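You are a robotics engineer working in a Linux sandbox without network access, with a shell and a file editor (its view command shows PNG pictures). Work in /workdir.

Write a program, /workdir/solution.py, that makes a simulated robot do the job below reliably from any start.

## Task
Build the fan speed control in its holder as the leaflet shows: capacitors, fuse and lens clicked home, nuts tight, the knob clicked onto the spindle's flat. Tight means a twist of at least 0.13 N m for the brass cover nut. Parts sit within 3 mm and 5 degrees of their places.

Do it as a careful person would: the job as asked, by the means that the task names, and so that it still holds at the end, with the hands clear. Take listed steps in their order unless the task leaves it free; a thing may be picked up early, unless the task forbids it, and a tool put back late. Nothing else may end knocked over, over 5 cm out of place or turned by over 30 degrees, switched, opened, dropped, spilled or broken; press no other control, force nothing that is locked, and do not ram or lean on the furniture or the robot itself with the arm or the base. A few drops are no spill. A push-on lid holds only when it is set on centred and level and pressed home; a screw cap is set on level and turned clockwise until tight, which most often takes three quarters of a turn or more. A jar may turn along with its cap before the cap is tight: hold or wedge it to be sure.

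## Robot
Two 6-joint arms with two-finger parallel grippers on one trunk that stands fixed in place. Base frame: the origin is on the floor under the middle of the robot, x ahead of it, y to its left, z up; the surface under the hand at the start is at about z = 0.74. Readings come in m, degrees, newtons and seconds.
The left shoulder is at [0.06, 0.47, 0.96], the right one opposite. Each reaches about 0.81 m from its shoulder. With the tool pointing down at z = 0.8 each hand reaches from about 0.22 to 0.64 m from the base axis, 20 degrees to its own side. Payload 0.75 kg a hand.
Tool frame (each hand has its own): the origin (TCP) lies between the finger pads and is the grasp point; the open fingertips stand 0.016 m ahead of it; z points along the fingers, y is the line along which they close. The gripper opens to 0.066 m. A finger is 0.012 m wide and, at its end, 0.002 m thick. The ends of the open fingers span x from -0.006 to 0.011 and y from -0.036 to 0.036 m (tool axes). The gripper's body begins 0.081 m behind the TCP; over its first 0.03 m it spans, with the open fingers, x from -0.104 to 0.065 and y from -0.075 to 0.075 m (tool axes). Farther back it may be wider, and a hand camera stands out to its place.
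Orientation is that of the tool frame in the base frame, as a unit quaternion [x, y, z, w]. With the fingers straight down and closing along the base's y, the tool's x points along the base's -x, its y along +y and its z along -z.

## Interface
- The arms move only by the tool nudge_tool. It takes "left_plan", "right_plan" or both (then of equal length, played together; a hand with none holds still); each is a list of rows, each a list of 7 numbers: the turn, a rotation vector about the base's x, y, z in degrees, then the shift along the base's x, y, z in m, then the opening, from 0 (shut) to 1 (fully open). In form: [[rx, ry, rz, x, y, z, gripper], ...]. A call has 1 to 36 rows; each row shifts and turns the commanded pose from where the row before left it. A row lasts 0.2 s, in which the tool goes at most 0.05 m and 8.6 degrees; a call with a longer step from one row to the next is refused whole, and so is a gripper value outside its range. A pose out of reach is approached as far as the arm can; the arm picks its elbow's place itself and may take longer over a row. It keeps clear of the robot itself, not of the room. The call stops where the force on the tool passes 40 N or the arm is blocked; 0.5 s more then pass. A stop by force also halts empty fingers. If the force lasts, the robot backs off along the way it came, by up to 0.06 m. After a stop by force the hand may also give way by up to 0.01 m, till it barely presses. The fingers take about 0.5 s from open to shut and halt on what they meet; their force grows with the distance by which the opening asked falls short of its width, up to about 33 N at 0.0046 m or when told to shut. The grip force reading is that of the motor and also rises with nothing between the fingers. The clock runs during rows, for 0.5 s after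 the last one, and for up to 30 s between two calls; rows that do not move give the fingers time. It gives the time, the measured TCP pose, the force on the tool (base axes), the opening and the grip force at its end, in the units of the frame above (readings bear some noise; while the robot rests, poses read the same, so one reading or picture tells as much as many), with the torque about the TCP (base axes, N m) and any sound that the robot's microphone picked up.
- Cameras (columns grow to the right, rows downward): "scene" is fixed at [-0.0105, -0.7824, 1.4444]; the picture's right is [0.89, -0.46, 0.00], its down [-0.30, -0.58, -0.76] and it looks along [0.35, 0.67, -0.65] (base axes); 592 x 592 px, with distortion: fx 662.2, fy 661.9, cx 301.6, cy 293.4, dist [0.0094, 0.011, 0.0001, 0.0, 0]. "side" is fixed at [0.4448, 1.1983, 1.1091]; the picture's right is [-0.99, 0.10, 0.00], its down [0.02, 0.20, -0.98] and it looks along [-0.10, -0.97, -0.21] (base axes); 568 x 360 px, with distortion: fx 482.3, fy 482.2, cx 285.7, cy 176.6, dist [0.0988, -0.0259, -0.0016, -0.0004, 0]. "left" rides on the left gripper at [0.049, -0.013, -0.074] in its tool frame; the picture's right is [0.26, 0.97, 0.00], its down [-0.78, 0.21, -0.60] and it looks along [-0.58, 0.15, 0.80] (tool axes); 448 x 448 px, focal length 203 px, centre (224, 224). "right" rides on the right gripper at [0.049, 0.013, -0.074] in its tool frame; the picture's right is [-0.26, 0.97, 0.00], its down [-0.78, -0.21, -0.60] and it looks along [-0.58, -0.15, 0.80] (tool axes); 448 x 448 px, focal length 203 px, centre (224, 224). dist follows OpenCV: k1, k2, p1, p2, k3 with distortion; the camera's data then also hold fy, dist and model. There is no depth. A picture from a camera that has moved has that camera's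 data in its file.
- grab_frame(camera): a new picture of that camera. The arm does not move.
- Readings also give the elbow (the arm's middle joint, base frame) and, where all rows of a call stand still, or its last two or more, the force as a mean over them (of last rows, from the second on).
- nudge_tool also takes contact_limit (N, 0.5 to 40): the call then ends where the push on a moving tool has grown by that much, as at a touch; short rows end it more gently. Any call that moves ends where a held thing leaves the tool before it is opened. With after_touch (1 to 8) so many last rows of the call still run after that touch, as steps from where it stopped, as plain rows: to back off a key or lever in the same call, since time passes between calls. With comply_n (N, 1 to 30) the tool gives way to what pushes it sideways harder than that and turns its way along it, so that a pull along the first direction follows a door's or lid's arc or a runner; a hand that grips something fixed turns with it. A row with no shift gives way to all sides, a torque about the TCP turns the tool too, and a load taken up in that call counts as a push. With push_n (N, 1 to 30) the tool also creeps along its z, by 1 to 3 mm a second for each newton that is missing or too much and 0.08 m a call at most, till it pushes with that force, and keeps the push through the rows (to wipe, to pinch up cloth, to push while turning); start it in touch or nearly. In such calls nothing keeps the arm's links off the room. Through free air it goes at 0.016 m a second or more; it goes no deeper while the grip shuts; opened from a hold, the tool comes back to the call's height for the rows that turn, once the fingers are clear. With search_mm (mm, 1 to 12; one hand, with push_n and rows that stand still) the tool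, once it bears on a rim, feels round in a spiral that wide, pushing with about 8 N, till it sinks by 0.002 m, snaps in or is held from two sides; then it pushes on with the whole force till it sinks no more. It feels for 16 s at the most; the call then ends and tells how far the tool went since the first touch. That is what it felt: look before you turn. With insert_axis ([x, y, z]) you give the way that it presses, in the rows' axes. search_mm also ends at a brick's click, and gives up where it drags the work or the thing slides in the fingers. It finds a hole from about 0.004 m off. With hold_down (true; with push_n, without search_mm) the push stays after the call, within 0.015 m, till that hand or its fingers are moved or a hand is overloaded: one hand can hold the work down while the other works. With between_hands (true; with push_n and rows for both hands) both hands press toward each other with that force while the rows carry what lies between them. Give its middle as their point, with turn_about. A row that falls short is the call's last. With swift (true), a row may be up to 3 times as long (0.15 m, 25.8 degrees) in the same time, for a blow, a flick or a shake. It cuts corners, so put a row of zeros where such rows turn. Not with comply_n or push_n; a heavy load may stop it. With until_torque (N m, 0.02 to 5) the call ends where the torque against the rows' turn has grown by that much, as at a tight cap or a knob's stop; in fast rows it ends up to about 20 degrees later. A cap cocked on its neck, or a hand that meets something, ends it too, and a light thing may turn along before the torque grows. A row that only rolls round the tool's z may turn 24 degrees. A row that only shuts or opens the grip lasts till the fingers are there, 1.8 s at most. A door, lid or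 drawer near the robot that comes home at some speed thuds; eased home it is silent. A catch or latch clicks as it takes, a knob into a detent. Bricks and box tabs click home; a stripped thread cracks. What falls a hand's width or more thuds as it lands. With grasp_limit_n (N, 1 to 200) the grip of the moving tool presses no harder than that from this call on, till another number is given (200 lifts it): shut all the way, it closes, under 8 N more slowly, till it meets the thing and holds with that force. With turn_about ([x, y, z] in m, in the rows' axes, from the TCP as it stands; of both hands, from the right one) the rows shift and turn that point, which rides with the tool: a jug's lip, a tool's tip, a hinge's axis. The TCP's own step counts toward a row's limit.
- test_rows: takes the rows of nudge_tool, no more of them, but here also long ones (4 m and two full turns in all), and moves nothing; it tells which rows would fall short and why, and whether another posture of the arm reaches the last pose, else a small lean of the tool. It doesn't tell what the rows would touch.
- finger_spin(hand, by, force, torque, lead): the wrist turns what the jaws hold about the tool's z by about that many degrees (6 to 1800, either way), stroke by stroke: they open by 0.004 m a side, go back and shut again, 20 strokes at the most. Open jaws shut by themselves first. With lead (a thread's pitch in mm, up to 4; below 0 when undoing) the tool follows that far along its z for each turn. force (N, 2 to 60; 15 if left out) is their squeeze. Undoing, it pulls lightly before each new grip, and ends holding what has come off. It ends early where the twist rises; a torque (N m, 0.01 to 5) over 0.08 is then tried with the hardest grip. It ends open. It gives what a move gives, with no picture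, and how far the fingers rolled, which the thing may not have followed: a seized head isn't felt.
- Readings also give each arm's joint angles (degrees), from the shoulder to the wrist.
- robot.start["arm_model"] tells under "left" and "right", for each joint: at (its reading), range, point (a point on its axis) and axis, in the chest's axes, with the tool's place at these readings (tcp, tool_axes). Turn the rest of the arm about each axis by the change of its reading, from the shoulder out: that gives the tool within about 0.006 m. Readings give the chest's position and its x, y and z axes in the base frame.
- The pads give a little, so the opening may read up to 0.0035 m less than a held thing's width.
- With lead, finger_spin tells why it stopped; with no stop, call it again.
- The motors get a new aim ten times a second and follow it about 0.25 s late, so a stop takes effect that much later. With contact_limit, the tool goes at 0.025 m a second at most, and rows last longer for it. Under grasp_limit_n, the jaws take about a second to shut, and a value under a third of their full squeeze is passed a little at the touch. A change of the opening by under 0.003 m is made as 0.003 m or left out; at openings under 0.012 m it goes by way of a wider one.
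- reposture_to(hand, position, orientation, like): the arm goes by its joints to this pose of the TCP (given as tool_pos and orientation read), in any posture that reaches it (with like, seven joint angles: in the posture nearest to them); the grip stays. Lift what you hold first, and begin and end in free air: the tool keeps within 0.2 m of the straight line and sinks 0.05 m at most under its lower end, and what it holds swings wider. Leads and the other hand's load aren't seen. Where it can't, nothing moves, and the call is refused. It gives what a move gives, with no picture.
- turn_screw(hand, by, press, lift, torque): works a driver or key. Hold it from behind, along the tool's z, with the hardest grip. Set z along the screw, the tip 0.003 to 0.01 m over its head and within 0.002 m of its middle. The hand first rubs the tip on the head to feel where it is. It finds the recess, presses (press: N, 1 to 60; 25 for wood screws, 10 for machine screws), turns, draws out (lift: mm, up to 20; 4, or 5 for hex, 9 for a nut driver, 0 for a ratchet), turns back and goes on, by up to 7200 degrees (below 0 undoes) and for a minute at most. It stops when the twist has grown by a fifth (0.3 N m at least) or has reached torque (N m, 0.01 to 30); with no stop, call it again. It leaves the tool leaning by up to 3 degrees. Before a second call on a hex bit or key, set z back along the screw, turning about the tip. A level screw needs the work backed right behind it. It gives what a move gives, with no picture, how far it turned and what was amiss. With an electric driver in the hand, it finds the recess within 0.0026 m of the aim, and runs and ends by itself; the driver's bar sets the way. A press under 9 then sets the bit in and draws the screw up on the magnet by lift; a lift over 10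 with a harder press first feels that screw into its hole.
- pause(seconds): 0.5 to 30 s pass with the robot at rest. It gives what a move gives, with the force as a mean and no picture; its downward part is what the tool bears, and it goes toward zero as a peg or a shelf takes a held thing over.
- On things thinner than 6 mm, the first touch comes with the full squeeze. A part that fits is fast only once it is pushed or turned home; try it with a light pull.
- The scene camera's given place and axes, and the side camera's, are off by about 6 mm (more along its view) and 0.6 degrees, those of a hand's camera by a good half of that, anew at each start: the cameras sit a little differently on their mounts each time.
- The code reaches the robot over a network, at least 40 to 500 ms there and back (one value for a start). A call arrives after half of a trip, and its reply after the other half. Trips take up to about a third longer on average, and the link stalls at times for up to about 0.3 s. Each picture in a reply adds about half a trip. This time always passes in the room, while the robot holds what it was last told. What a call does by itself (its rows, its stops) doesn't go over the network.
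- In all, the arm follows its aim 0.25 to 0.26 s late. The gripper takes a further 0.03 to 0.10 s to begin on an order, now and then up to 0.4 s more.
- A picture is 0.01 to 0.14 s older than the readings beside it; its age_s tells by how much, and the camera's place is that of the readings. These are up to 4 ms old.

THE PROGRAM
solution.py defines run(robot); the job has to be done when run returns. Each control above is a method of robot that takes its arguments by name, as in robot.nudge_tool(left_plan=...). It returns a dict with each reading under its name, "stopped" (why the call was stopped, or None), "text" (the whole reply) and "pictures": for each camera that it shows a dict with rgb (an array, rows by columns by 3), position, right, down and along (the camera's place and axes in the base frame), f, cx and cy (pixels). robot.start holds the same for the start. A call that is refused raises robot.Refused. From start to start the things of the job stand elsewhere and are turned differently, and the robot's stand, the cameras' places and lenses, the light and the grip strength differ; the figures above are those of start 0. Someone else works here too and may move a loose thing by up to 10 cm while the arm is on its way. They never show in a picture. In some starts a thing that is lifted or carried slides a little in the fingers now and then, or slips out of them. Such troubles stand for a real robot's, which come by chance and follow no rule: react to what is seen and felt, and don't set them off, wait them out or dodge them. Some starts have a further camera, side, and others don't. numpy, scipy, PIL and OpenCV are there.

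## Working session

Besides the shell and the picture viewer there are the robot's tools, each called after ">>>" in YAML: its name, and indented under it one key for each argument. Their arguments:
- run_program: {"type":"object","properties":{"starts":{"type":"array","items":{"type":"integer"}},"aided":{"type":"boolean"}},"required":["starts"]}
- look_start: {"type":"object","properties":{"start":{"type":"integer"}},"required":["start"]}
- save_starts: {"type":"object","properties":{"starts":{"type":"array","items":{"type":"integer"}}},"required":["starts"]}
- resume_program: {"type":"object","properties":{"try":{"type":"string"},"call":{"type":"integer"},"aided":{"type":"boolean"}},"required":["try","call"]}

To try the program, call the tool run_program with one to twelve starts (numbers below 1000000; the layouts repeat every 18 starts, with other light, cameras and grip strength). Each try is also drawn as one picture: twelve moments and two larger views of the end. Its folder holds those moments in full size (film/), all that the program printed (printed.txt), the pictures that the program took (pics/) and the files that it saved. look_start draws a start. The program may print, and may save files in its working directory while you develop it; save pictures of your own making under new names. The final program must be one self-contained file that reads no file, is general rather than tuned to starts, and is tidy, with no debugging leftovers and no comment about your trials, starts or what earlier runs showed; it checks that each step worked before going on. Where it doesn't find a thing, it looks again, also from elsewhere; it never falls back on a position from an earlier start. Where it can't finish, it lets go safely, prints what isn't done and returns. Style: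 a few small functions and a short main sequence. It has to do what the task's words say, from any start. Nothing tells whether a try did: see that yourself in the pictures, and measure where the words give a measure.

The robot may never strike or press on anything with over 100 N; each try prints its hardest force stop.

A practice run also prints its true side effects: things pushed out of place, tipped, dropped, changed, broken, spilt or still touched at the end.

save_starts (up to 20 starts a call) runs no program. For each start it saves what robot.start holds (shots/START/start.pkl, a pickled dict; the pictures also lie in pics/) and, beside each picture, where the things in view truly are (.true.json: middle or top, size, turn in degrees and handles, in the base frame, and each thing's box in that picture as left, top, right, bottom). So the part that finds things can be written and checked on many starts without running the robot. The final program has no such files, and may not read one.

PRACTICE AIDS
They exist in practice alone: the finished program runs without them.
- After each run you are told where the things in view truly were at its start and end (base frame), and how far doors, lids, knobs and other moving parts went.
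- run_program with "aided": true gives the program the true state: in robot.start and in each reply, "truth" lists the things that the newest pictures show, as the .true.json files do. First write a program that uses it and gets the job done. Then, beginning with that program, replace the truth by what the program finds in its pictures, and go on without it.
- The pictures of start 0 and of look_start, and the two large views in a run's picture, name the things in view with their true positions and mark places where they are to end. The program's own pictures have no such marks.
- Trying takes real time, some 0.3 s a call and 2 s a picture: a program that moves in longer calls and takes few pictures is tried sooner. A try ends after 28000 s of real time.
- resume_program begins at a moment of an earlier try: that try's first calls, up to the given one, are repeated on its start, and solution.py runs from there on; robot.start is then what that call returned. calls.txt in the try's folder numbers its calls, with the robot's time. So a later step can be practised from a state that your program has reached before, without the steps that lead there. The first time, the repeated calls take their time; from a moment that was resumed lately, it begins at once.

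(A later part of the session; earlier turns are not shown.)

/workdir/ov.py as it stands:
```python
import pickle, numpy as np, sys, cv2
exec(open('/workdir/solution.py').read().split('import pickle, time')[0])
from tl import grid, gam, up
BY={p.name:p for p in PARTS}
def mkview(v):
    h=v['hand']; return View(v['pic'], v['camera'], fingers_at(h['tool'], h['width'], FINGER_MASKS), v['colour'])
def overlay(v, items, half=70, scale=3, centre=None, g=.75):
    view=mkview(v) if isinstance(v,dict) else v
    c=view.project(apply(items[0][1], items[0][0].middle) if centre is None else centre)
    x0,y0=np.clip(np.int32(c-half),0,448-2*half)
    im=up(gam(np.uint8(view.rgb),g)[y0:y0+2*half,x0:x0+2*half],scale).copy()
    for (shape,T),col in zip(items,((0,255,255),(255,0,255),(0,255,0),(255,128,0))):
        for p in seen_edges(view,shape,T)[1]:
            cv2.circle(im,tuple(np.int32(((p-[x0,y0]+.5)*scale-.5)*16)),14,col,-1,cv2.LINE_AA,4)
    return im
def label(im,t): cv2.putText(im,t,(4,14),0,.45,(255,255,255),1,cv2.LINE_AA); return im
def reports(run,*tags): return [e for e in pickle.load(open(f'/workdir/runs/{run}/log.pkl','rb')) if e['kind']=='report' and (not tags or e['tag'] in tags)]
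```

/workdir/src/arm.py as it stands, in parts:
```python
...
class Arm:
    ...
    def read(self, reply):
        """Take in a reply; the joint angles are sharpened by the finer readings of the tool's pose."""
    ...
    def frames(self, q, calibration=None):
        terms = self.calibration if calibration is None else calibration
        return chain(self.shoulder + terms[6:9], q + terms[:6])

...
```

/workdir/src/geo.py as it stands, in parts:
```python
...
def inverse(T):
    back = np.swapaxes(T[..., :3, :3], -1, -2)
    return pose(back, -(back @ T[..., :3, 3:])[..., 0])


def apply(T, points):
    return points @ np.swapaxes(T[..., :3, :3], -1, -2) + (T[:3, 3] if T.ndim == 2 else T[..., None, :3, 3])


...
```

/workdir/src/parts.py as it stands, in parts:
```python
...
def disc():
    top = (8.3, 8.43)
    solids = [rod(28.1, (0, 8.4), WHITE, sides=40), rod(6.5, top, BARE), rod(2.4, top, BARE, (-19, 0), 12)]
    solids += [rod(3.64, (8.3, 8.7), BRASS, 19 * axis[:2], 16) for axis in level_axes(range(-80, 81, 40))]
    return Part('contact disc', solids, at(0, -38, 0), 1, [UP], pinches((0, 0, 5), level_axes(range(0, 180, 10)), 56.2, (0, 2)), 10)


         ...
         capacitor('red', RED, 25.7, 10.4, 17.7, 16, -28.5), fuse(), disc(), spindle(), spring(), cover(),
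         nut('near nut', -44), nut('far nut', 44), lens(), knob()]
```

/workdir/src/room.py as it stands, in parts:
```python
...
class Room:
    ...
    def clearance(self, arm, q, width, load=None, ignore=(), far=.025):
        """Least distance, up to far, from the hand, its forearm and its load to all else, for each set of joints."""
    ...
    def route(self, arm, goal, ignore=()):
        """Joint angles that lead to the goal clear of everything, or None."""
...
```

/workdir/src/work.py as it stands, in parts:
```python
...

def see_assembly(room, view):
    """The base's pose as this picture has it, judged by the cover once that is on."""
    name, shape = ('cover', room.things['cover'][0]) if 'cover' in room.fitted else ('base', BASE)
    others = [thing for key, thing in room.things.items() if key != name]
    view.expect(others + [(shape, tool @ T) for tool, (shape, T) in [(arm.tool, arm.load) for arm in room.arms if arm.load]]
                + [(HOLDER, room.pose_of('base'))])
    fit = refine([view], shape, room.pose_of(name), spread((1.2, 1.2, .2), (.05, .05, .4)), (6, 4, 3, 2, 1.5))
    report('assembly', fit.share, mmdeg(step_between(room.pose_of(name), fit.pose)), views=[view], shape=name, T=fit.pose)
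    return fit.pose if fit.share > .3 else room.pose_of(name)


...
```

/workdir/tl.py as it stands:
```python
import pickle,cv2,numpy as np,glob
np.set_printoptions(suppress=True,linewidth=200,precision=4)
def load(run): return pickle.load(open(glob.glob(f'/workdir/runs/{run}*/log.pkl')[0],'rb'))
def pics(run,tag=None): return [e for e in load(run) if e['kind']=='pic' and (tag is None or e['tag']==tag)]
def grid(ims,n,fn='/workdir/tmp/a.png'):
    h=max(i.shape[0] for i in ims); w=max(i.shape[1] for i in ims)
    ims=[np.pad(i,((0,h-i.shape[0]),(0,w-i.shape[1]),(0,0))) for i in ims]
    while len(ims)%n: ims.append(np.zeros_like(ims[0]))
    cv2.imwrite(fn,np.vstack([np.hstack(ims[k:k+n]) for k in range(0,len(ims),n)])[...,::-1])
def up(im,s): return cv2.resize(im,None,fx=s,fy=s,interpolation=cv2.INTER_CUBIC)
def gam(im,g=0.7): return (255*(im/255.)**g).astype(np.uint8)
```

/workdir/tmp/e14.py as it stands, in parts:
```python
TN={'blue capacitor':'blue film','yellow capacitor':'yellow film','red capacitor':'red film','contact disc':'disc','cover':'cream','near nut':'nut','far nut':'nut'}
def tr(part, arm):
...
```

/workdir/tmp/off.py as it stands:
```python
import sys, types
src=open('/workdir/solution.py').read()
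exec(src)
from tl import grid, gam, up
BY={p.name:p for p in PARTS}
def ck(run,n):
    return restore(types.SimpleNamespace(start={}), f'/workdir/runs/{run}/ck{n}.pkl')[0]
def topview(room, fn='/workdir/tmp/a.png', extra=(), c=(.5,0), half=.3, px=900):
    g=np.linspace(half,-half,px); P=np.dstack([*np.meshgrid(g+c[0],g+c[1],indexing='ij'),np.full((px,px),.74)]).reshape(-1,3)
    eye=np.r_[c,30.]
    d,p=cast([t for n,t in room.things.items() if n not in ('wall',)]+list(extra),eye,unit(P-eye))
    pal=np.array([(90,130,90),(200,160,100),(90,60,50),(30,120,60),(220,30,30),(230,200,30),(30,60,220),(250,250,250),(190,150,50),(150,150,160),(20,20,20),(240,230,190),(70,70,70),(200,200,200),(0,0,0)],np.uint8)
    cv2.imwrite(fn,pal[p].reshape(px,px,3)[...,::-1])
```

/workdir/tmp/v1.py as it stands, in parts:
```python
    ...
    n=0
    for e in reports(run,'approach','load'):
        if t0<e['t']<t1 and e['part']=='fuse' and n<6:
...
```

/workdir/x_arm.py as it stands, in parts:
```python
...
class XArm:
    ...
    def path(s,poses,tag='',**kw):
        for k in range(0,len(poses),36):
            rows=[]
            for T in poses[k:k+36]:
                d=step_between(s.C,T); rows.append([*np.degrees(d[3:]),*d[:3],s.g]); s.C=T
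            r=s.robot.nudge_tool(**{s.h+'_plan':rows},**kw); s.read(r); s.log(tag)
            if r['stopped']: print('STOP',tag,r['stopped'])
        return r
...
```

View /workdir/tmp/a.png

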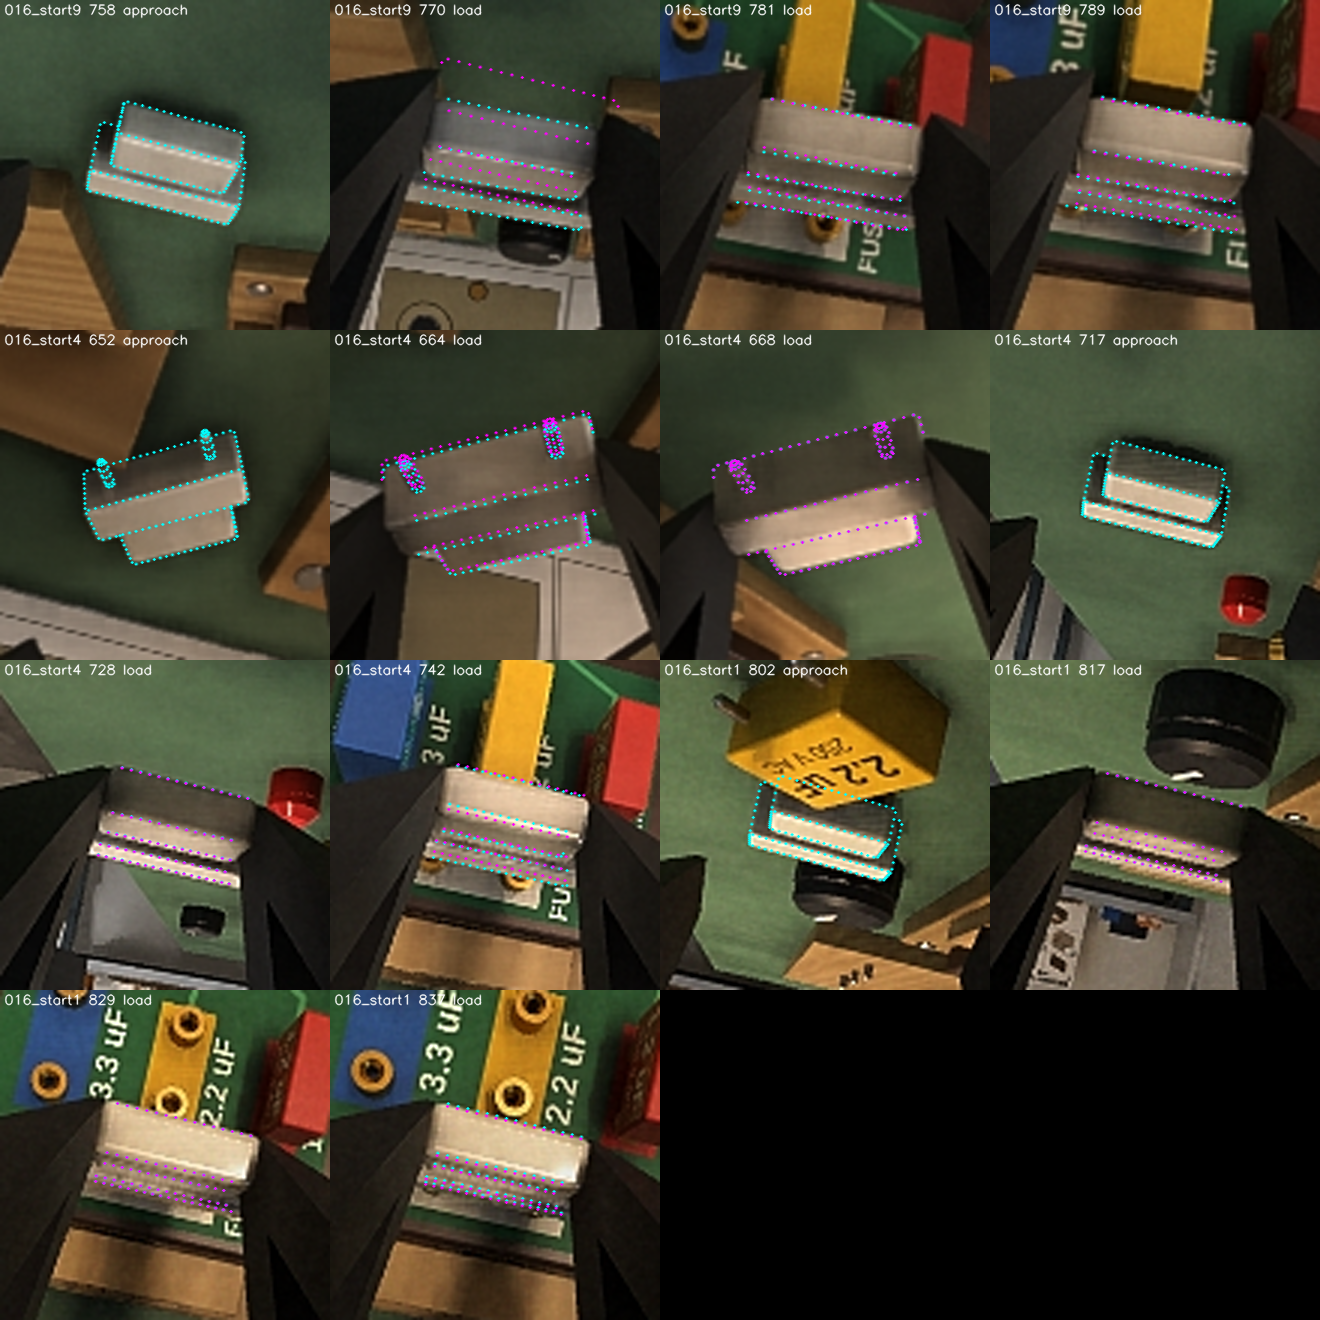

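```bash
cd /workdir && cat > tmp/s1.py <<'E'
from ov import *
import glob,os
np.set_printoptions(suppress=True, linewidth=220, precision=1, sign=' ', floatmode='fixed')
TN={'blue capacitor':'blue film','yellow capacitor':'yellow film','red capacitor':'red film','contact disc':'disc','cover':'cream','near nut':'nut','far nut':'nut'}
for run in sorted(glob.glob('runs/01[56]*')):
    run=os.path.basename(run); first=None; row=[]
    for e in reports(run,'approach','load','assembly'):
        if e['tag']=='assembly': continue
        v=e['views'][0]; p=BY[e['part']]
        ts=[t for t in (v['truth'] or []) if TN.get(p.name,p.name) in t['name']]
        if not ts: continue
        c=apply(e['T'],p.shape.middle); t=min(ts,key=lambda t:np.linalg.norm(t['centre']-c))
        if e['tag']=='approach':
            if row: print(run[2:],name[:6],' | '.join(row))
            off=c-t['centre']; row=[]; name=p.name; continue
        d=(c-off-t['centre'])*1e3
        dk=(apply(e['held'],p.shape.middle)-off-t['centre'])*1e3
        if len(row)<3: row.append(f"{e['words'][2]} {d} t{t['tilt']:3.0f}/{np.degrees(np.arccos(e['T'][2,2])):3.0f}")
    if row: print(run[2:],name[:6],' | '.join(row))
E
./py tmp/s1.py
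```

```text
5_start0 blue c 1 [-0.6  0.7  3.5] t 90/ 90 | 2 [ 1.0  2.0  1.5] t 90/ 86
5_start0 blue c 1 [ 0.6 -0.4 -0.1] t 90/ 90 | 0 [ 1.7 -0.8  3.2] t  0/  1 | 0 [ 0.4 -2.5  0.4] t  0/  0
5_start0 yellow 1 [ 0.2  0.9 -0.2] t 90/ 91 | 0 [-0.8  0.4 -0.0] t 90/ 91
5_start0 yellow 2 [ 1.8 -0.2  0.7] t 91/ 90 | 0 [ 4.7 -0.4  2.7] t 90/ 89
5_start0 yellow 0 [ 0.2  0.5 -0.2] t 91/ 90
5_start1 blue c 1 [ 0.0  0.6 -0.8] t 90/ 90 | 0 [ 0.7  1.1  0.1] t 90/ 90
5_start1 blue c 1 [ 0.0  0.1  0.2] t 90/ 90 | 0 [-0.5  1.5  1.4] t  0/  0 | 0 [-0.2  1.3  1.2] t  0/  0
5_start1 yellow 1 [-0.7  0.2 -1.6] t 79/ 89 | 0 [ 1.6  0.1  0.8] t 92/ 90
5_start1 yellow 1 [-0.1  0.7  0.3] t 89/ 90 | 0 [-0.1  1.5 -0.4] t  1/  0 | 0 [-0.5  0.9 -0.1] t  0/  1
5_start1 red ca 1 [-0.5 -0.1 -0.5] t 90/ 90 | 0 [ 0.1  0.2  0.4] t 91/ 90
5_start1 red ca 1 [-0.2 -0.5 -0.1] t 90/ 90 | 0 [-1.4 -0.6 -0.2] t  1/  1 | 0 [-1.5 -0.3 -0.3] t  1/  0
5_start1 fuse 1 [-0.1 -0.6  0.1] t 90/ 90 | 0 [-0.7  0.7  2.0] t 90/ 89
5_start1 fuse 2 [ 0.5 -0.8 -1.0] t100/101 | 0 [ 0.3  0.6 -1.3] t  2/  0 | 0 [ 0.0  0.4 -1.6] t  1/  1
5_start1 contac 1 [-0.2  0.1 -0.4] t  0/  0 | 0 [ 0.7  0.7 -0.7] t  1/  0 | 0 [ 1.0  0.4 -0.1] t  1/  1
5_start1 spindl 1 [-0.0 -0.0 -0.5] t  0/  0 | 0 [-0.5 -0.8 -0.8] t  0/  0
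5_start1 spindl 1 [ 0.9 -0.8 -0.2] t  1/  0 | 0 [-0.2  0.1 -0.0] t  1/  1 | 0 [ 0.2  0.0 -0.2] t  0/  0
5_start4 blue c 1 [ 0.4 -0.1 -0.5] t 90/ 90 | 0 [ 0.4 -1.2  0.2] t 90/ 90
5_start4 blue c 1 [ 0.2  0.5  0.2] t 90/ 90 | 2 [-0.4 -0.7 -1.1] t  1/  3 | 0 [-0.8 -1.3 -0.4] t  3/  0
5_start4 yellow 1 [-0.1  0.1 -1.0] t 89/ 90 | 2 [ 2.1  1.6 -0.2] t 90/ 90
5_start4 yellow 1 [-0.1  0.6  0.1] t 90/ 91 | 2 [-0.7  1.5 -0.6] t  3/  3 | 0 [-0.4  1.6 -0.8] t  0/  0
5_start4 red ca 1 [ 0.6 -0.6  0.1] t 91/ 91 | 0 [-0.5 -0.3  0.5] t  0/  1 | 0 [-0.6 -0.3 -0.0] t  0/  1
5_start4 fuse 1 [ 0.3 -0.4  0.9] t 99/ 99 | 0 [ 1.0 -0.1  1.0] t 90/ 90
5_start4 fuse 1 [ 1.5  3.7  0.2] t 91/ 91 | 0 [ 0.3  1.5  3.2] t  1/  1 | 2 [ 0.4 -1.9 -3.7] t  1/  2
5_start4 contac 1 [-0.5  0.8 -1.7] t  1/  1 | 0 [-0.0  0.0 -1.0] t  1/  0 | 0 [-0.6  0.8  0.1] t  0/  1
5_start4 spindl 1 [-0.3 -0.7 -0.8] t  0/  0 | 0 [ 1.2 -1.6 -0.8] t  1/  1 | 0 [ 0.8 -1.0 -0.8] t  0/  0
5_start4 spring 1 [ 0.8  1.0 -0.9] t  1/  1 | 2 [ 1.1  1.6 -3.6] t  0/  0 | 0 [ 1.0  0.5 -5.0] t  1/  0
6_start0 cover 1 [-0.1  0.3 -0.6] t  0/  0 | 2 [-15.3   7.7  -1.6] t 40/  2 | 1 [-22.4   7.1 -13.4] t 39/  1
6_start1 blue c 1 [ 0.6 -0.1  0.2] t 90/ 90 | 0 [-0.8  1.6  1.3] t 89/ 89
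6_start1 blue c 1 [-0.3  0.6  0.1] t 90/ 90 | 0 [-0.6  0.4  1.0] t  1/  0 | 0 [-0.5  0.3  0.8] t  1/  0
6_start1 red ca 1 [ 0.2  0.2 -0.5] t 90/ 90 | 0 [-0.1  0.8  1.0] t 91/ 90
6_start1 red ca 1 [-0.3 -0.9 -0.0] t 89/ 90 | 0 [-0.2 -0.3  0.2] t  1/  1 | 0 [-0.7  0.4 -0.5] t  0/  0
6_start1 fuse 1 [-0.1 -1.1 -0.0] t 90/ 90 | 0 [-1.0  0.2 -0.0] t 90/ 90
6_start1 fuse 0 [-0.2  0.1 -0.6] t 92/ 90 | 0 [-0.4  0.1  0.3] t  3/  0 | 1 [ 0.1 -0.7 -0.0] t  3/  1
6_start12 contac 1 [ 0.5 -0.4 -0.1] t  0/  1 | 0 [-2.4  0.2 -1.0] t  1/  1
6_start12 contac 1 [ 0.3 -0.5 -0.2] t  1/  1 | 0 [ 0.1 -0.4  0.0] t  1/  1 | 0 [-0.1 -0.0 -0.1] t  1/  1
6_start12 spindl 1 [ 0.3 -0.4 -1.0] t  1/  1 | 0 [ 1.8  0.3 -0.5] t  1/  1 | 0 [ 2.0  0.2 -0.6] t  1/  0
6_start12 spring 1 [ 0.2 -0.4 -0.5] t  0/  1 | 2 [ 1.0 -0.3 -4.6] t  1/  3 | 2 [  1.0  -0.3 -10.5] t  2/  1
6_start12 cover 1 [-0.9 -0.4 -1.3] t  0/  1 | 0 [-2.9  1.2 -3.8] t  0/  0
6_start2 contac 1 [ 0.1 -0.4 -0.8] t  1/  0 | 0 [-1.1  1.7 -0.6] t  1/  1 | 0 [-1.2  1.4 -0.4] t  1/  1
6_start2 spindl 1 [ 0.6 -0.2 -0.9] t  1/  1 | 0 [-0.9  2.7  0.9] t  1/  1 | 0 [-0.5  1.7  0.2] t  0/  0
6_start2 spring 1 [-1.0  0.3 -0.7] t  1/  0 | 0 [-4.9  0.8 -1.9] t  0/  1 | 0 [-4.5  0.7 -2.0] t  0/  0
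6_start2 lens 1 [-0.2  0.1  0.2] t  0/  1 | 1 [-4.6  1.8 -0.7] t  2/  1 | 0 [-4.8  1.4 -0.8] t  1/  0
6_start2 knob 1 [-0.3 -0.1 -0.8] t  1/  1 | 0 [-4.3 -0.4 -2.4] t  1/  1 | 0 [-4.9 -0.3 -1.8] t  1/  0
6_start4 blue c 1 [ 0.3  0.1  0.1] t 90/ 90 | 0 [ 0.7 -0.5 -0.1] t 90/ 90
6_start4 blue c 1 [ 0.8  1.4 -0.1] t 90/ 90 | 0 [ 0.8  0.5 -0.1] t  1/  1 | 0 [ 0.5  0.1  0.2] t  1/  0
6_start4 yellow 1 [ 0.3  0.1 -0.6] t 88/ 90 | 2 [ 1.2  2.2 -0.5] t 90/ 90
6_start4 yellow 1 [-1.5  0.5  0.1] t 90/ 90 | 0 [-1.1  0.3  0.6] t  1/  1 | 0 [-0.7  0.5 -0.0] t  0/  0
6_start4 red ca 1 [ 0.0  0.3 -0.3] t 90/ 90 | 0 [ 0.2  0.3  0.4] t  1/  0 | 0 [ 0.5 -0.3 -0.2] t  0/  0
6_start4 fuse 1 [ 0.7 -0.2  0.4] t 99/ 99 | 0 [ 0.7  0.2  0.5] t 90/ 90
6_start4 fuse 1 [ 0.3  0.6 -0.7] t 91/ 90 | 2 [ 0.3 -2.5 -7.7] t  3/  8 | 0 [-0.0 -2.9 -7.8] t  6/  1
6_start5 blue c 1 [ 1.2 -0.2 -0.1] t 90/ 91 | 0 [13.2 -0.5  2.4] t 90/ 90
6_start5 blue c 1 [-0.9  0.6  0.9] t 90/ 90 | 0 [ 2.6 -5.8  1.0] t  0/  0 | 1 [ 2.2 -5.1  0.2] t  0/  1
6_start5 yellow 1 [ 0.2 -0.6  0.2] t 90/ 90 | 0 [ 8.6  4.4  2.0] t 89/ 90
6_start5 yellow 1 [ 0.4 -0.2 -0.1] t 90/ 90 | 2 [ 3.6  1.9  0.1] t 90/ 91
6_start5 yellow 1 [-0.8  0.3 -0.7] t 90/ 91 | 0 [-0.1 -1.9  1.4] t  0/  1 | 0 [ 0.4 -1.7  1.0] t  0/  0
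6_start5 red ca 1 [-0.6  0.3  0.5] t106/108 | 0 [-2.9  0.2 -0.3] t  3/  1 | 0 [-2.5  0.3 -0.5] t  2/  0
6_start5 fuse 1 [ 0.0 -0.3 -1.1] t 90/ 90 | 0 [ 5.7 -1.2 -0.1] t 89/ 89
6_start5 fuse 1 [ 1.1  0.6 -0.4] t 91/ 90 | 1 [ 0.4 -3.6  0.9] t  1/  0 | 0 [ 0.6 -3.7  1.6] t  1/  0
6_start6 contac 1 [-0.6  0.2 -0.1] t  0/  0 | 1 [ 5.5  1.9 -0.0] t  0/  1 | 0 [ 5.4  2.2 -0.2] t  1/  0
6_start6 spindl 1 [ 0.2  0.5 -1.1] t  0/  0 | 0 [-0.4  3.3 -0.3] t  1/  0 | 0 [-0.4  3.9 -0.8] t  1/  0
6_start6 spring 1 [ 1.1 -0.2 -1.0] t  1/  0 | 2 [-6.2 -2.3 -2.9] t  1/  7 | 0 [-6.3 -1.8 -1.8] t  7/  0
6_start6 cover 1 [ 0.4 -0.3 -0.3] t  0/  0 | 0 [ 4.5  0.1 -0.2] t  1/  0 | 0 [ 4.8 -1.1  0.1] t  1/  0
6_start6 near n 1 [ 0.2 -0.0 -0.2] t 91/ 90 | 0 [-7.2  0.3 -2.0] t  1/  0 | 0 [-8.1  1.1 -1.6] t  1/  1
6_start6 far nu 1 [ 0.4 -0.3  0.5] t 90/ 89 | 0 [-6.4 -0.2 -1.2] t  1/  1 | 0 [-6.6 -0.2 -1.5] t  1/  1
6_start6 lens 1 [ 0.2 -0.2 -0.3] t  1/  1 | 0 [-7.3  2.8 -1.7] t  1/  1 | 0 [-8.1  3.4 -1.8] t  1/  1
6_start6 knob 1 [-0.4 -0.0 -0.3] t  1/  1 | 2 [-4.9  2.8 -3.7] t  0/  1 | 0 [-5.4  3.7 -2.9] t  1/  0
6_start9 yellow 1 [ 0.8 -0.3 -0.9] t 89/ 89 | 1 [-0.3 -1.2 -1.1] t 90/ 90
6_start9 yellow 1 [-0.2  0.2  0.5] t 90/ 90 | 0 [ 0.8  1.3  0.5] t  0/  1 | 0 [ 1.1  0.3  0.6] t  1/  1
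6_start9 red ca 1 [ 1.0 -0.2 -0.8] t 91/ 91 | 0 [ 1.6  0.7 -0.1] t 90/ 90
6_start9 red ca 1 [ 0.4  0.5 -0.1] t 90/ 90 | 0 [ 1.1  2.8 -2.2] t  0/  0 | 2 [ 0.8  3.2 -0.9] t  0/  4
6_start9 fuse 1 [ 0.1  0.4 -0.5] t 92/ 90 | 0 [ 1.5  1.2  1.6] t 91/ 89
6_start9 fuse 2 [-0.2 -0.6  0.3] t 88/ 88 | 2 [-0.0  2.5  3.7] t  6/  3 | 2 [-0.5  3.2  5.8] t  7/  2
```

```bash
cd /workdir && cat > tmp/s2.py <<'E'
exec(open('tmp/off.py').read())
L=pickle.load(open('runs/016_start0/log.pkl','rb'))
room=ck('016_start0',79); arm=room.arms[1]
mv=[e for e in L if e['kind']=='move' and e['h']=='left' and 259<e['t']<275]
for e in mv: print(e['t'],e['q'],e['w'],e['F'])
e=[e for e in L if e.get('tag')=='load'][0]
arm.q=mv[0]['q']; arm.width=.0532; arm.load=(BY['cover'].shape,inverse(arm.tool)@e['T']); del room.things['cover']
path=room.route(arm,mv[-1]['q'])
for q in path[::5]:
    T=arm.frames(q)[6]@arm.load[1]; print(q,T[:3,3],T[2,:3], room.clearance(arm,q,.0532,arm.load))
E
./py tmp/s2.py
```

```text
260.2 [-34.4987  44.4685  75.1522  35.2692  81.0222  53.2054] 0.0532 [ 0.1 -1.1 -5.1]
269.4 [-57.6029  40.0454  57.6181  30.7817  55.9307 110.6829] 0.0532 [-6.2  9.3 -2.2]
272.9 [-63.4297  52.229   51.7298  30.2008  47.4363 130.7907] 0.0532 [-1.  10.   4.4]
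[-34.4987  43.2523  75.1522  35.2692  81.0222  53.2054] [0.4831 0.2961 0.7833] [-0.0252 -0.0094  0.9996] [0.025]
[-34.4987  37.1712  75.1522  35.2692  81.0222  53.2054] [0.4963 0.2869 0.8311] [-0.111  -0.0713  0.9913] [0.025]
[-34.4987  31.0901  75.1522  35.2692  81.0222  53.2054] [0.5053 0.2807 0.8803] [-0.1955 -0.1324  0.9717] [0.0236]
[-34.4987  25.009   75.1522  35.2692  81.0222  53.2054] [0.51   0.2774 0.9304] [-0.2778 -0.192   0.9413] [0.0213]
[-34.4987  18.928   75.1522  35.2692  81.0222  53.2054] [0.5103 0.2772 0.9809] [-0.357  -0.2494  0.9002] [0.0241]
[-34.4987  12.8469  75.1522  35.2692  81.0222  53.2054] [0.5062 0.2801 1.031 ] [-0.4321 -0.304   0.849 ] [0.025]
[-34.4987   6.7658  75.1522  35.2692  81.0222  53.2054] [0.4978 0.2859 1.0804] [-0.5024 -0.3553  0.7883] [0.025]
[-34.4987   0.6847  75.1522  35.2692  81.0222  53.2054] [0.4851 0.2948 1.1284] [-0.567  -0.4025  0.7187] [0.025]
[-36.3958   2.4692  73.6163  34.9369  78.8199  58.293 ] [0.489  0.2722 1.1263] [-0.5335 -0.4196  0.7343] [0.025]
[-38.7672   6.2201  71.6964  34.5215  76.0669  64.6524] [0.4958 0.2411 1.1108] [-0.4751 -0.4236  0.7713] [0.025]
[-41.1386   9.9709  69.7766  34.106   73.314   71.0119] [0.5007 0.2097 1.0944] [-0.4158 -0.4207  0.8063] [0.025]
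[-43.51    13.7218  67.8567  33.6906  70.5611  77.3713] [0.5036 0.1782 1.0769] [-0.3563 -0.411   0.8391] [0.025]
[-45.8814  17.4726  65.9368  33.2751  67.8081  83.7308] [0.5045 0.1467 1.0586] [-0.2973 -0.3949  0.8693] [0.025]
[-48.2528  21.2235  64.0169  32.8597  65.0552  90.0902] [0.5033 0.1152 1.0393] [-0.2392 -0.3728  0.8965] [0.025]
[-50.6242  24.9744  62.0971  32.4442  62.3022  96.4497] [0.5001 0.0839 1.0192] [-0.1827 -0.3451  0.9206] [0.025]
[-52.9956  28.7252  60.1772  32.0288  59.5493 102.8091] [0.4948 0.0528 0.9983] [-0.1282 -0.3121  0.9414] [0.025]
[-55.367   32.4761  58.2573  31.6134  56.7964 109.1686] [0.4874 0.022  0.9767] [-0.076  -0.2744  0.9586] [0.025]
[-57.7384  36.227   56.3375  31.1979  54.0434 115.528 ] [ 0.4777 -0.0083  0.9545] [-0.0266 -0.2324  0.9722] [0.025]
[-60.1098  39.9778  54.4176  30.7825  51.2905 121.8875] [ 0.4659 -0.0379  0.9317] [ 0.0198 -0.1867  0.9822] [0.025]
[-62.4812  43.7287  52.4977  30.367   48.5375 128.2469] [ 0.4518 -0.0667  0.9084] [ 0.0629 -0.1376  0.9885] [0.025]
[-63.4297  47.5624  51.7298  30.2008  47.4363 130.7907] [ 0.4442 -0.0753  0.8721] [ 0.0616 -0.0808  0.9948] [0.025]
[-63.4297  51.4513  51.7298  30.2008  47.4363 130.7907] [ 0.4409 -0.0687  0.8277] [ 0.032  -0.0199  0.9993] [0.0158]
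```

```bash
cd /workdir && cat sim.py tmp/t2.py; python - <<'E'
import json,glob
for s in (1,8,3,16):
    ts={}
    for f in glob.glob(f'/workdir/shots/{s}/pics/*.true.json'):
        t=json.load(open(f)); t=t['things'] if isinstance(t,dict) else t
        for x in t: ts[x['name']+str(x['centre'])]=x
    print(s,[(x['name'][-14:],x['centre'],x['yaw'],x['tilt']) for x in ts.values() if any(k in x['name'] for k in ('spring','lens','disc','board','leaflet','spindle','yellow'))])
E
```

```text
from ds import *
import json
class Fake:
    def __init__(s,k): s.start=pickle.load(open(f'/workdir/shots/{k}/start.pkl','rb'))
KEY={'blue capacitor':'blue film','yellow capacitor':'yellow film','red capacitor':'red film','fuse':'fuse','contact disc':'disc','spindle':'spindle','spring':'spring','cover':'cream','near nut':'nut','far nut':'nut','lens':'lens','knob':'knob'}
def layout(k,rng):
    room=Room(Fake(k)); tr=truths(k)
    get=lambda n:[t for t in tr if n in t['name']]
    b=get('control base')[0]['centre']; room.things['base']=(FIXTURE,shift([*b[:2],BASE_Z]))
    l=get('leaflet')
    if l: l=l[0]['centre']; room.things['leaflet']=(LEAFLET,shift([l[0]-.062,l[1],.74]))
    room.things['wall']=(WALL,shift([b[0]+.09,0,.74]))
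    t=get('board')[0]; room.things['tray']=(TRAY,shift([*t['centre'][:2],TRAY_Z])@turn(Z,t['yaw']+90))
    g=CHART; room.inland=np.minimum(g[...,0]-b[0]+.17,np.minimum(g[...,1]-b[1]+.55,.55-g[...,1]))
    for p in PARTS:
        ts=get(KEY[p.name]); 
        if len(ts)<=(p.name=='far nut'): continue
        t=ts[p.name=='far nut']
        z=.752 if t['foot_top_z'][0]>.749 else .74
        rest=p.rests[0] if (t['tilt']>60)==(p.rests[0][2,2]<.5) or len(p.rests)==1 else p.rests[1]
        yaw=t['yaw']+90+180*rng.integers(2) if p.name=='cover' else rng.uniform(0,360)
        c=np.r_[t['centre'][:2],z]
        for n in range(300):
            T=p.resting(turn(Z,yaw)@rest,c+np.r_[rng.normal(size=2)*n*1e-4,0])
            if min(sh.distance(apply(inverse(U)@T,p.shape.skin_points)).min() for sh,U in room.things.values())>-2e-4: break
        room.things[p.name]=(p.shape,T)
    return room
def describe(T):
    z=T[:3,2]; return 'h%.0f t%.0f %s'%(np.degrees(np.arctan2(z[1],z[0])),np.degrees(np.arccos(-z[2])),'top' if T[2,0]>0 else 'low')
from sim import *
import sys,time
for k in map(int,sys.argv[1:]):
    room=layout(k,np.random.default_rng(k)); B=room.pose_of('base'); print('==',k,B[:2,3])
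    for p in PARTS:
        if p.name not in room.things: room.things[p.name]=(p.shape,B@p.place); continue
        t=time.time(); out=[]
        for n in range(4):
            try: c=next_carry(room,p,B@p.place)
            except Setback as e: out.append('FAIL'); break
            out.append(f'{c.arm.side[0]} w{c.width*1e3:.0f} [{describe(c.pick)}]>[{describe(c.target@c.grasp)}]'+(' q2=%.0f'%c.arm.joints(c.target@c.grasp)[2] if c.last else ''))
            room.things[p.name]=(p.shape,c.target)
            if c.last: break
        room.things[p.name]=(p.shape,B@p.place)
        print(p.name[:8].ljust(8),'%.1fs'%(time.time()-t),' | '.join(out))
1 [('e contact disc', [0.439, 0.241, 0.744], -16.0, 0), ('wiper spindle', [0.545, -0.19, 0.781], 72.0, 0), ('ressure spring', [0.624, -0.107, 0.746], -4.0, 90), ('film capacitor', [0.444, 0.071, 0.746], 56.0, 90), ('red lamp lens', [0.682, -0.303, 0.747], -85.0, 0), ('ol parts board', [0.54, -0.235, 0.751], -90.0, 0), ('ontrol leaflet', [0.721, 0.03, 0.887], -90.0, 0)]
8 [('e contact disc', [0.34, -0.151, 0.744], 52.0, 0), ('wiper spindle', [0.465, -0.186, 0.769], -143.0, 0), ('ressure spring', [0.324, -0.394, 0.746], 102.0, 90), ('film capacitor', [0.331, -0.239, 0.746], -10.0, 90), ('red lamp lens', [0.328, -0.166, 0.756], -27.0, 0), ('ol parts board', [0.418, -0.366, 0.751], -78.0, 0), ('ontrol leaflet', [0.621, -0.08, 0.887], -89.0, 0)]
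3 [('e contact disc', [0.284, -0.045, 0.744], 137.0, 0), ('wiper spindle', [0.523, -0.414, 0.769], 38.0, 0), ('ressure spring', [0.325, -0.123, 0.748], 165.0, 0), ('film capacitor', [0.278, -0.085, 0.751], 40.0, 100), ('red lamp lens', [0.465, -0.265, 0.759], -85.0, 0), ('ontrol leaflet', [0.565, -0.077, 0.887], -90.0, 0), ('ol parts board', [0.404, -0.32, 0.751], -87.0, 0)]
16 [('e contact disc', [0.389, 0.274, 0.744], -104.0, 0), ('wiper spindle', [0.414, -0.109, 0.745], 69.0, 97), ('ressure spring', [0.501, -0.336, 0.76], 157.0, 0), ('film capacitor', [0.364, 0.037, 0.746], -46.0, 90), ('red lamp lens', [0.391, -0.365, 0.747], -14.0, 0), ('ol parts board', [0.49, -0.285, 0.751], -90.0, 0), ('ontrol leaflet', [0.671, -0.02, 0.887], -90.0, 0)]
```

```bash
cd /workdir && cat > tmp/v3.py <<'E'
from ov import *
ims=[]
for run,names in (('010_start1',['spring']),('010_start8',['spring','lens']),('010_start16',['spindle'])):
    for e in reports(run,'inspect'):
        if e['part'] in names:
            for v in e['views'][:2]:
                try: ims.append(label(overlay(v,[(BY[e['part']].shape,e['T'])],half=110,scale=1.5 if 0 else 2)[::1,::1],run+' '+e['part']))
                except Exception as x: print(x)
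grid([cv2.resize(i,(330,330),interpolation=cv2.INTER_AREA) for i in ims],4)
E
./py tmp/v3.py
```

```text
Traceback (most recent call last):
  File "/workdir/tmp/v3.py", line 9, in <module>
    grid([cv2.resize(i,(330,330),interpolation=cv2.INTER_AREA) for i in ims],4)
    ~~~~^^^^^^^^^^^^^^^^^^^^^^^^^^^^^^^^^^^^^^^^^^^^^^^^^^^^^^^^^^^^^^^^^^^^^^^
  File "/workdir/tl.py", line 6, in grid
    h=max(i.shape[0] for i in ims); w=max(i.shape[1] for i in ims)
ValueError: max() iterable argument is empty
```

View /workdir/tmp/a.png

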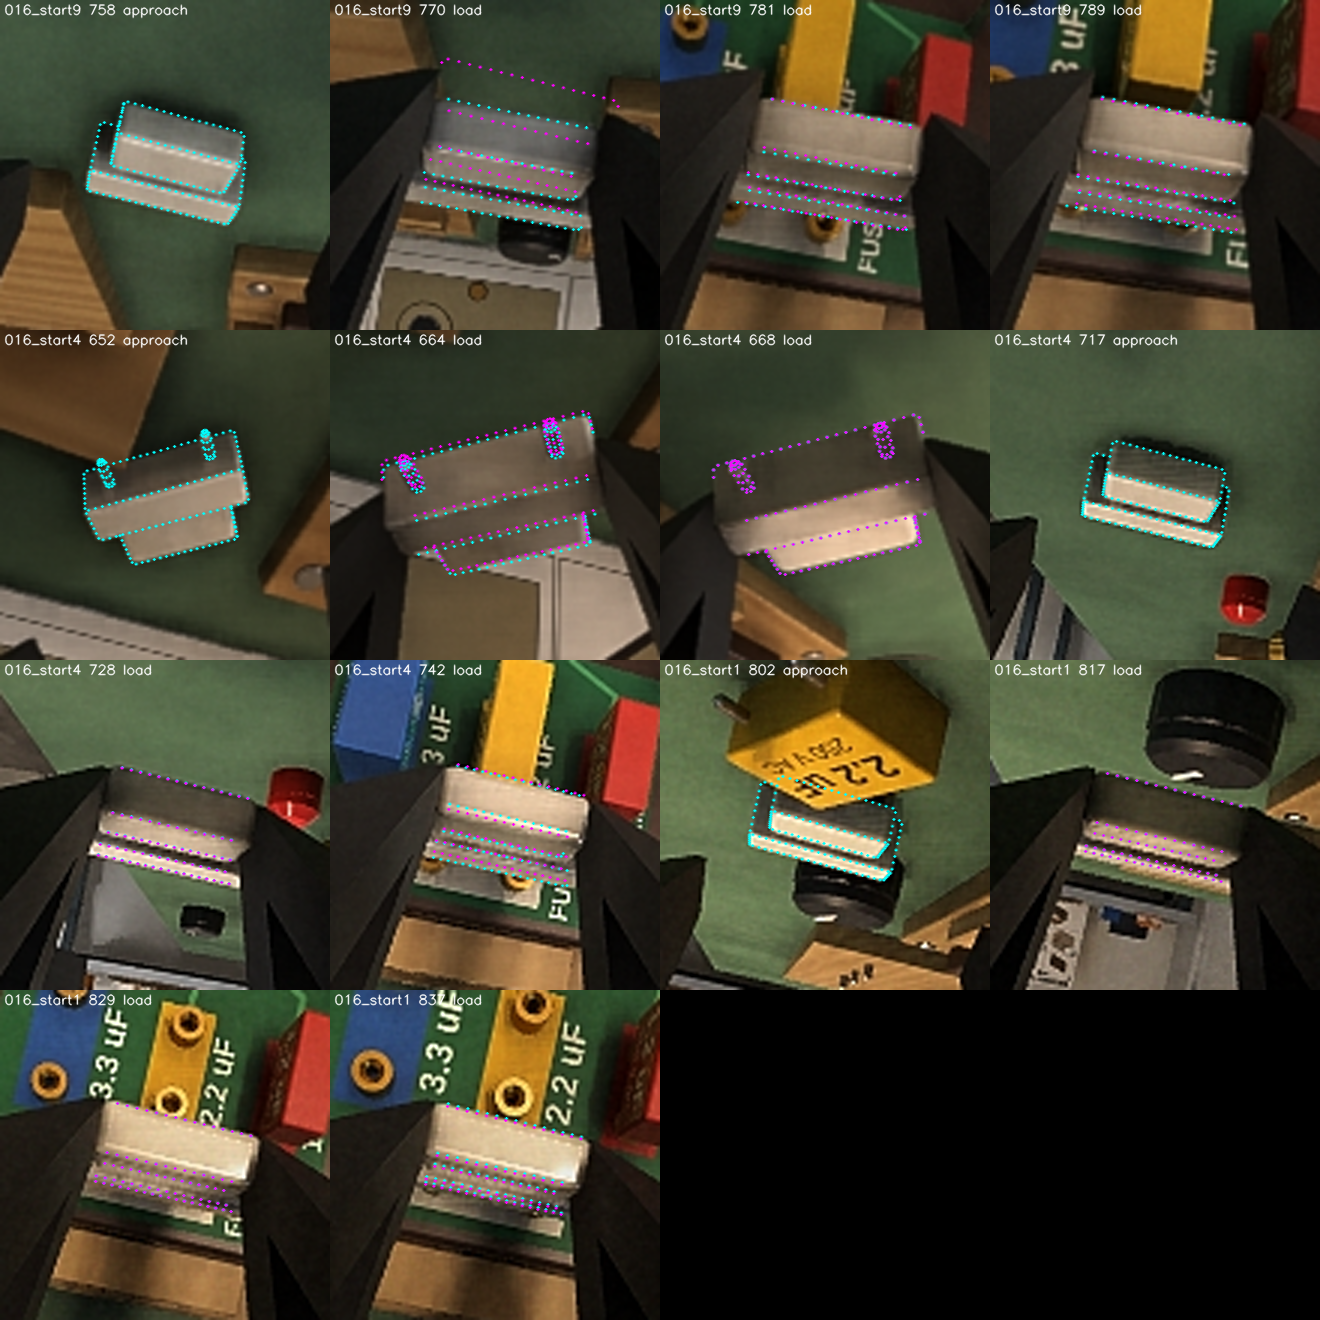

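```bash
cd /workdir && grep "turned\|moved\| nut \|sweep" runs/016_start6/printed.txt | awk '{printf "%s%s", $0, (/moved|sweep/?"\n":" | ")}' | sed 's/  */ /g' | cut -c1-330 | awk 'NR>8 && NR<64 && (NR<12 || NR>16 && NR<30 || NR>44)' | sed 's/ F \[[^]]*\]//; s/moved \([^ ]*\).*/moved \1/; s/(\[[^]]*\], //'
```

```text
 808 turned 12 10.7 16.8 Mz [ 0.1 -0.04 0.07] lag [-0.1 -2.19 -0.22 -0.03 -0.26 0.56] [ 0.62 -0.78 1.76 -0.06 0.65 0.59] | 816 nut 117.0, 0) 0.78 [-0. 0.74 1.08] | 816 moved 146.0
 827 turned 12 9.9 17.0 Mz [-0.03 0.03 0.09] lag [-0.08 -2.05 -0.47 -0.15 0.17 0.65] [ 0.84 -0.99 2.92 0.5 0.33 0.82] | 834 nut -27.0, 0) 0.77 [-0.14 0.59 0.77] | 834 moved 144.0
 845 turned 12 11.1 16.7 Mz [-0.2 0.01 0.09] lag [-0.04 -2.4 0.09 -0.06 -0.31 0.58] [ 1.55 -0.31 2.2 0.24 0.54 0.52] | 853 nut -164.0, 0) 0.77 [0.53 1.29 0.63] | 853 moved 137.0
 958 turned 12 10.3 16.8 Mz [ 0.02 -0.1 0.1 ] lag [-0.15 -2.05 -0.47 -0.4 0.35 0.79] [-1.37 0.18 1.53 0.98 0.74 0.91] | 965 nut 166.0, 0) 0.77 [-0.16 0.6 -1.02] | 965 moved 33.0
 976 turned 12 10.9 16.8 Mz [ 0. -0.01 0.09] lag [-0.1 -2.05 -0.47 -0.45 0.35 0.68] [-0.51 0.23 0.9 1.54 0.35 0.7 ] | 984 nut 164.0, 0) 0.78 [ 0.07 0.79 -1.19] | 984 moved 2.0
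 995 turned 18 16.4 16.7 Mz [-0.03 0.02 0.13] lag [-0.02 -2.06 -0.47 -0.36 0.02 0.75] [-0.82 -0.47 -1.22 0.45 1.18 0.51] | 1003 nut 159.0, 0) 0.78 [ 0.12 0.79 -1.37] | 1003 moved 5.0
 1014 turned 18 18.9 16.8 Mz [0.03 0.01 0.14] lag [-0.17 -2.05 -0.47 -0.45 0.35 0.63] [-1.58 0.89 1.23 1.4 0.42 0.57] | 1022 nut 157.0, 0) 0.78 [ 0.63 1.37 -1.12] | 1022 moved 2.0
 1032 turned 25 21.3 16.7 Mz [-0.01 -0.1 0.18] lag [-0.03 -2.06 -0.47 -0.28 0.35 0.84] [-1.42 0.26 -0.12 0.5 0.82 0.81] | 1040 nut 154.0, 0) 0.75 [ 0.7 1.47 -1.13] | 1040 moved 3.0
 1051 turned 25 22.1 16.7 Mz [-0.2 0.19 0.15] lag [ 0.04 -2.05 -0.47 -0.37 0.35 0.96] [ 1.41 -1.29 0.74 1.35 0.16 0.72] | 1058 nut 152.0, 0) 0.78 [ 0.25 1.21 -1.06] | 1058 moved 2.0
 1069 turned 200 30.0 16.3 Mz [-0.22 0. 0.21] lag [ 0.04 -2.05 -0.47 -0.45 0.35 1.3 ] [ 0.71 -0.43 1.26 1.08 0.65 1.57] | 1077 nut 149.0, 0) 0.77 [ 0.54 1.61 -1.16] | 1077 moved 3.0
 1087 turned 200 30.3 16.3 Mz [ 0.02 -0.2 0.21] lag [ 0.04 -2.06 -0.47 -0.19 0.35 0.89] [ 1.89 -1.49 0.51 0.91 0.58 0.09] | 1095 nut 146.0, 0) 0.78 [ 0.46 1.53 -1.31] | 1095 moved 3.0
 1106 turned 200 30.2 16.3 Mz [-0.26 0.2 0.23] lag [ 0. -2.05 -0.47 -0.42 0.35 1.11] [ 1.34 -1.21 0.33 1.64 0.28 0.95] | 1113 nut 144.0, 0) 0.76 [ 0.55 1.54 -1.21] | 1113 moved 2.0
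 1127 inspect far nut 3 0.69 0.72 | 1127 carry far nut right 17.6 h-20 t30 low h1 t60 top True | 1141 approach far nut 0.73 [ 0.56 -0.82 0.05 -0. -0. -0.55] | 1152 load far nut 1 [0.42 0.73 0.74] [-0.41 -0.06 -0.26 -0.08 -0. -0.13] | 1165 load far nut 0 [0.72 0.74 0.74] [-0. -0. -0. -0. 0. -0.] | 1172 load far nut 0 [0.7 0.7 0.7
 1213 nut -178.0, 0) 0.79 [1.15 2.29 4.56] | 1238 turned 12 9.7 16.7 Mz [-0.01 0.1 0.1 ] lag [ 0.39 -0.29 -1.52 -0.11 0.72 0.01] [ 1.12 -1.46 -0.95 0.24 -0.51 -0.1 ] | 1246 nut ([0.509, -0.062, 0.814], 49.0, 0) 0.8 [1.41 2.13 4.02] | 1246 moved 133.0
 1257 turned 12 9.9 17.2 Mz [-0.02 -0.1 0.04] lag [ 0.32 -0.28 -1.52 0. 0.72 -0.5 ] [ 2.16 -2.74 1.3 0.52 -1.33 -0.22] | 1265 nut -84.0, 0) 0.8 [0.87 1.63 3.85] | 1265 moved 133.0
 1276 turned 12 10.0 16.8 Mz [0.09 0.07 0.1 ] lag [ 0.37 -0.28 -1.52 0. 0.72 -0.5 ] [ 2.4 -2.03 0.5 0.81 -1.32 -0.31] | 1284 nut 141.0, 0) 0.8 [1.48 1.45 3.58] | 1284 moved 135.0
 1584 turned 18 17.5 16.5 Mz [-0.05 -0.05 0.09] lag [ 0.56 -0.28 -1.52 0.02 0.72 -0.5 ] [ 6.14 -4.19 0.43 0.51 -1.76 -1.13] | 1592 nut 161.0, 0) 0.76 [ 1.04 1.4 -0.44] | 1592 moved 7.0
 1603 turned 18 18.4 16.8 Mz [-0.09 0. 0.12] lag [ 0.42 -0.28 -1.52 0.02 0.72 -0.5 ] [ 4.11 -3.31 0.59 1.22 -1.63 -0.4 ] | 1611 nut 159.0, 0) 0.78 [ 1.02 1.17 -0.43] | 1611 moved 2.0
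 1622 turned 25 23.0 16.7 Mz [-0.03 -0.13 0.08] lag [ 0.5 -0.42 -1.38 -0.08 0.4 -0.49] [ 5.32 -3.34 0.76 0.17 -1.1 -1.1 ] | 1630 nut 156.0, 0) 0.79 [ 0.75 1.04 -0.38] | 1630 moved 3.0
 1640 turned 25 21.9 16.7 Mz [ 0.02 -0.09 0.18] lag [ 0.5 -0.78 -0.82 0.02 -0.28 0.27] [ 6.27 -3.28 1.05 -0.54 -1.12 -1.17] | 1648 nut 154.0, 0) 0.75 [ 0.8 1.26 -0.47] | 1648 moved 2.0
 1659 turned 200 29.8 16.5 Mz [ 0.01 -0.06 0.2 ] lag [ 0.56 -0.79 -0.82 -0.16 -0.27 1.27] [ 6.06 -3.36 0.95 -1.17 -0.46 -0.18] | 1667 nut 150.0, 0) 0.77 [ 0.88 1.32 -0.56] | 1667 moved 4.0
 1678 turned 200 30.5 16.2 Mz [ 0.01 -0.07 0.27] lag [ 0.56 -0.79 -0.82 0. -0.28 1.3 ] [ 7.72 -3.64 0.1 -2.1 -0.1 1.04] | 1686 nut 148.0, 0) 0.81 [ 0.94 1.27 -0.64] | 1686 moved 2.0
 1696 turned 200 29.6 16.2 Mz [0.1 0.11 0.25] lag [ 0.56 -0.79 -0.82 0.02 -0.28 1.3 ] [ 7.13 -3.68 -0.08 -1.7 -0.33 1.05] | 1704 nut 145.0, 0) 0.8 [ 0.88 0.95 -0.48] | 1704 moved 3.0
```

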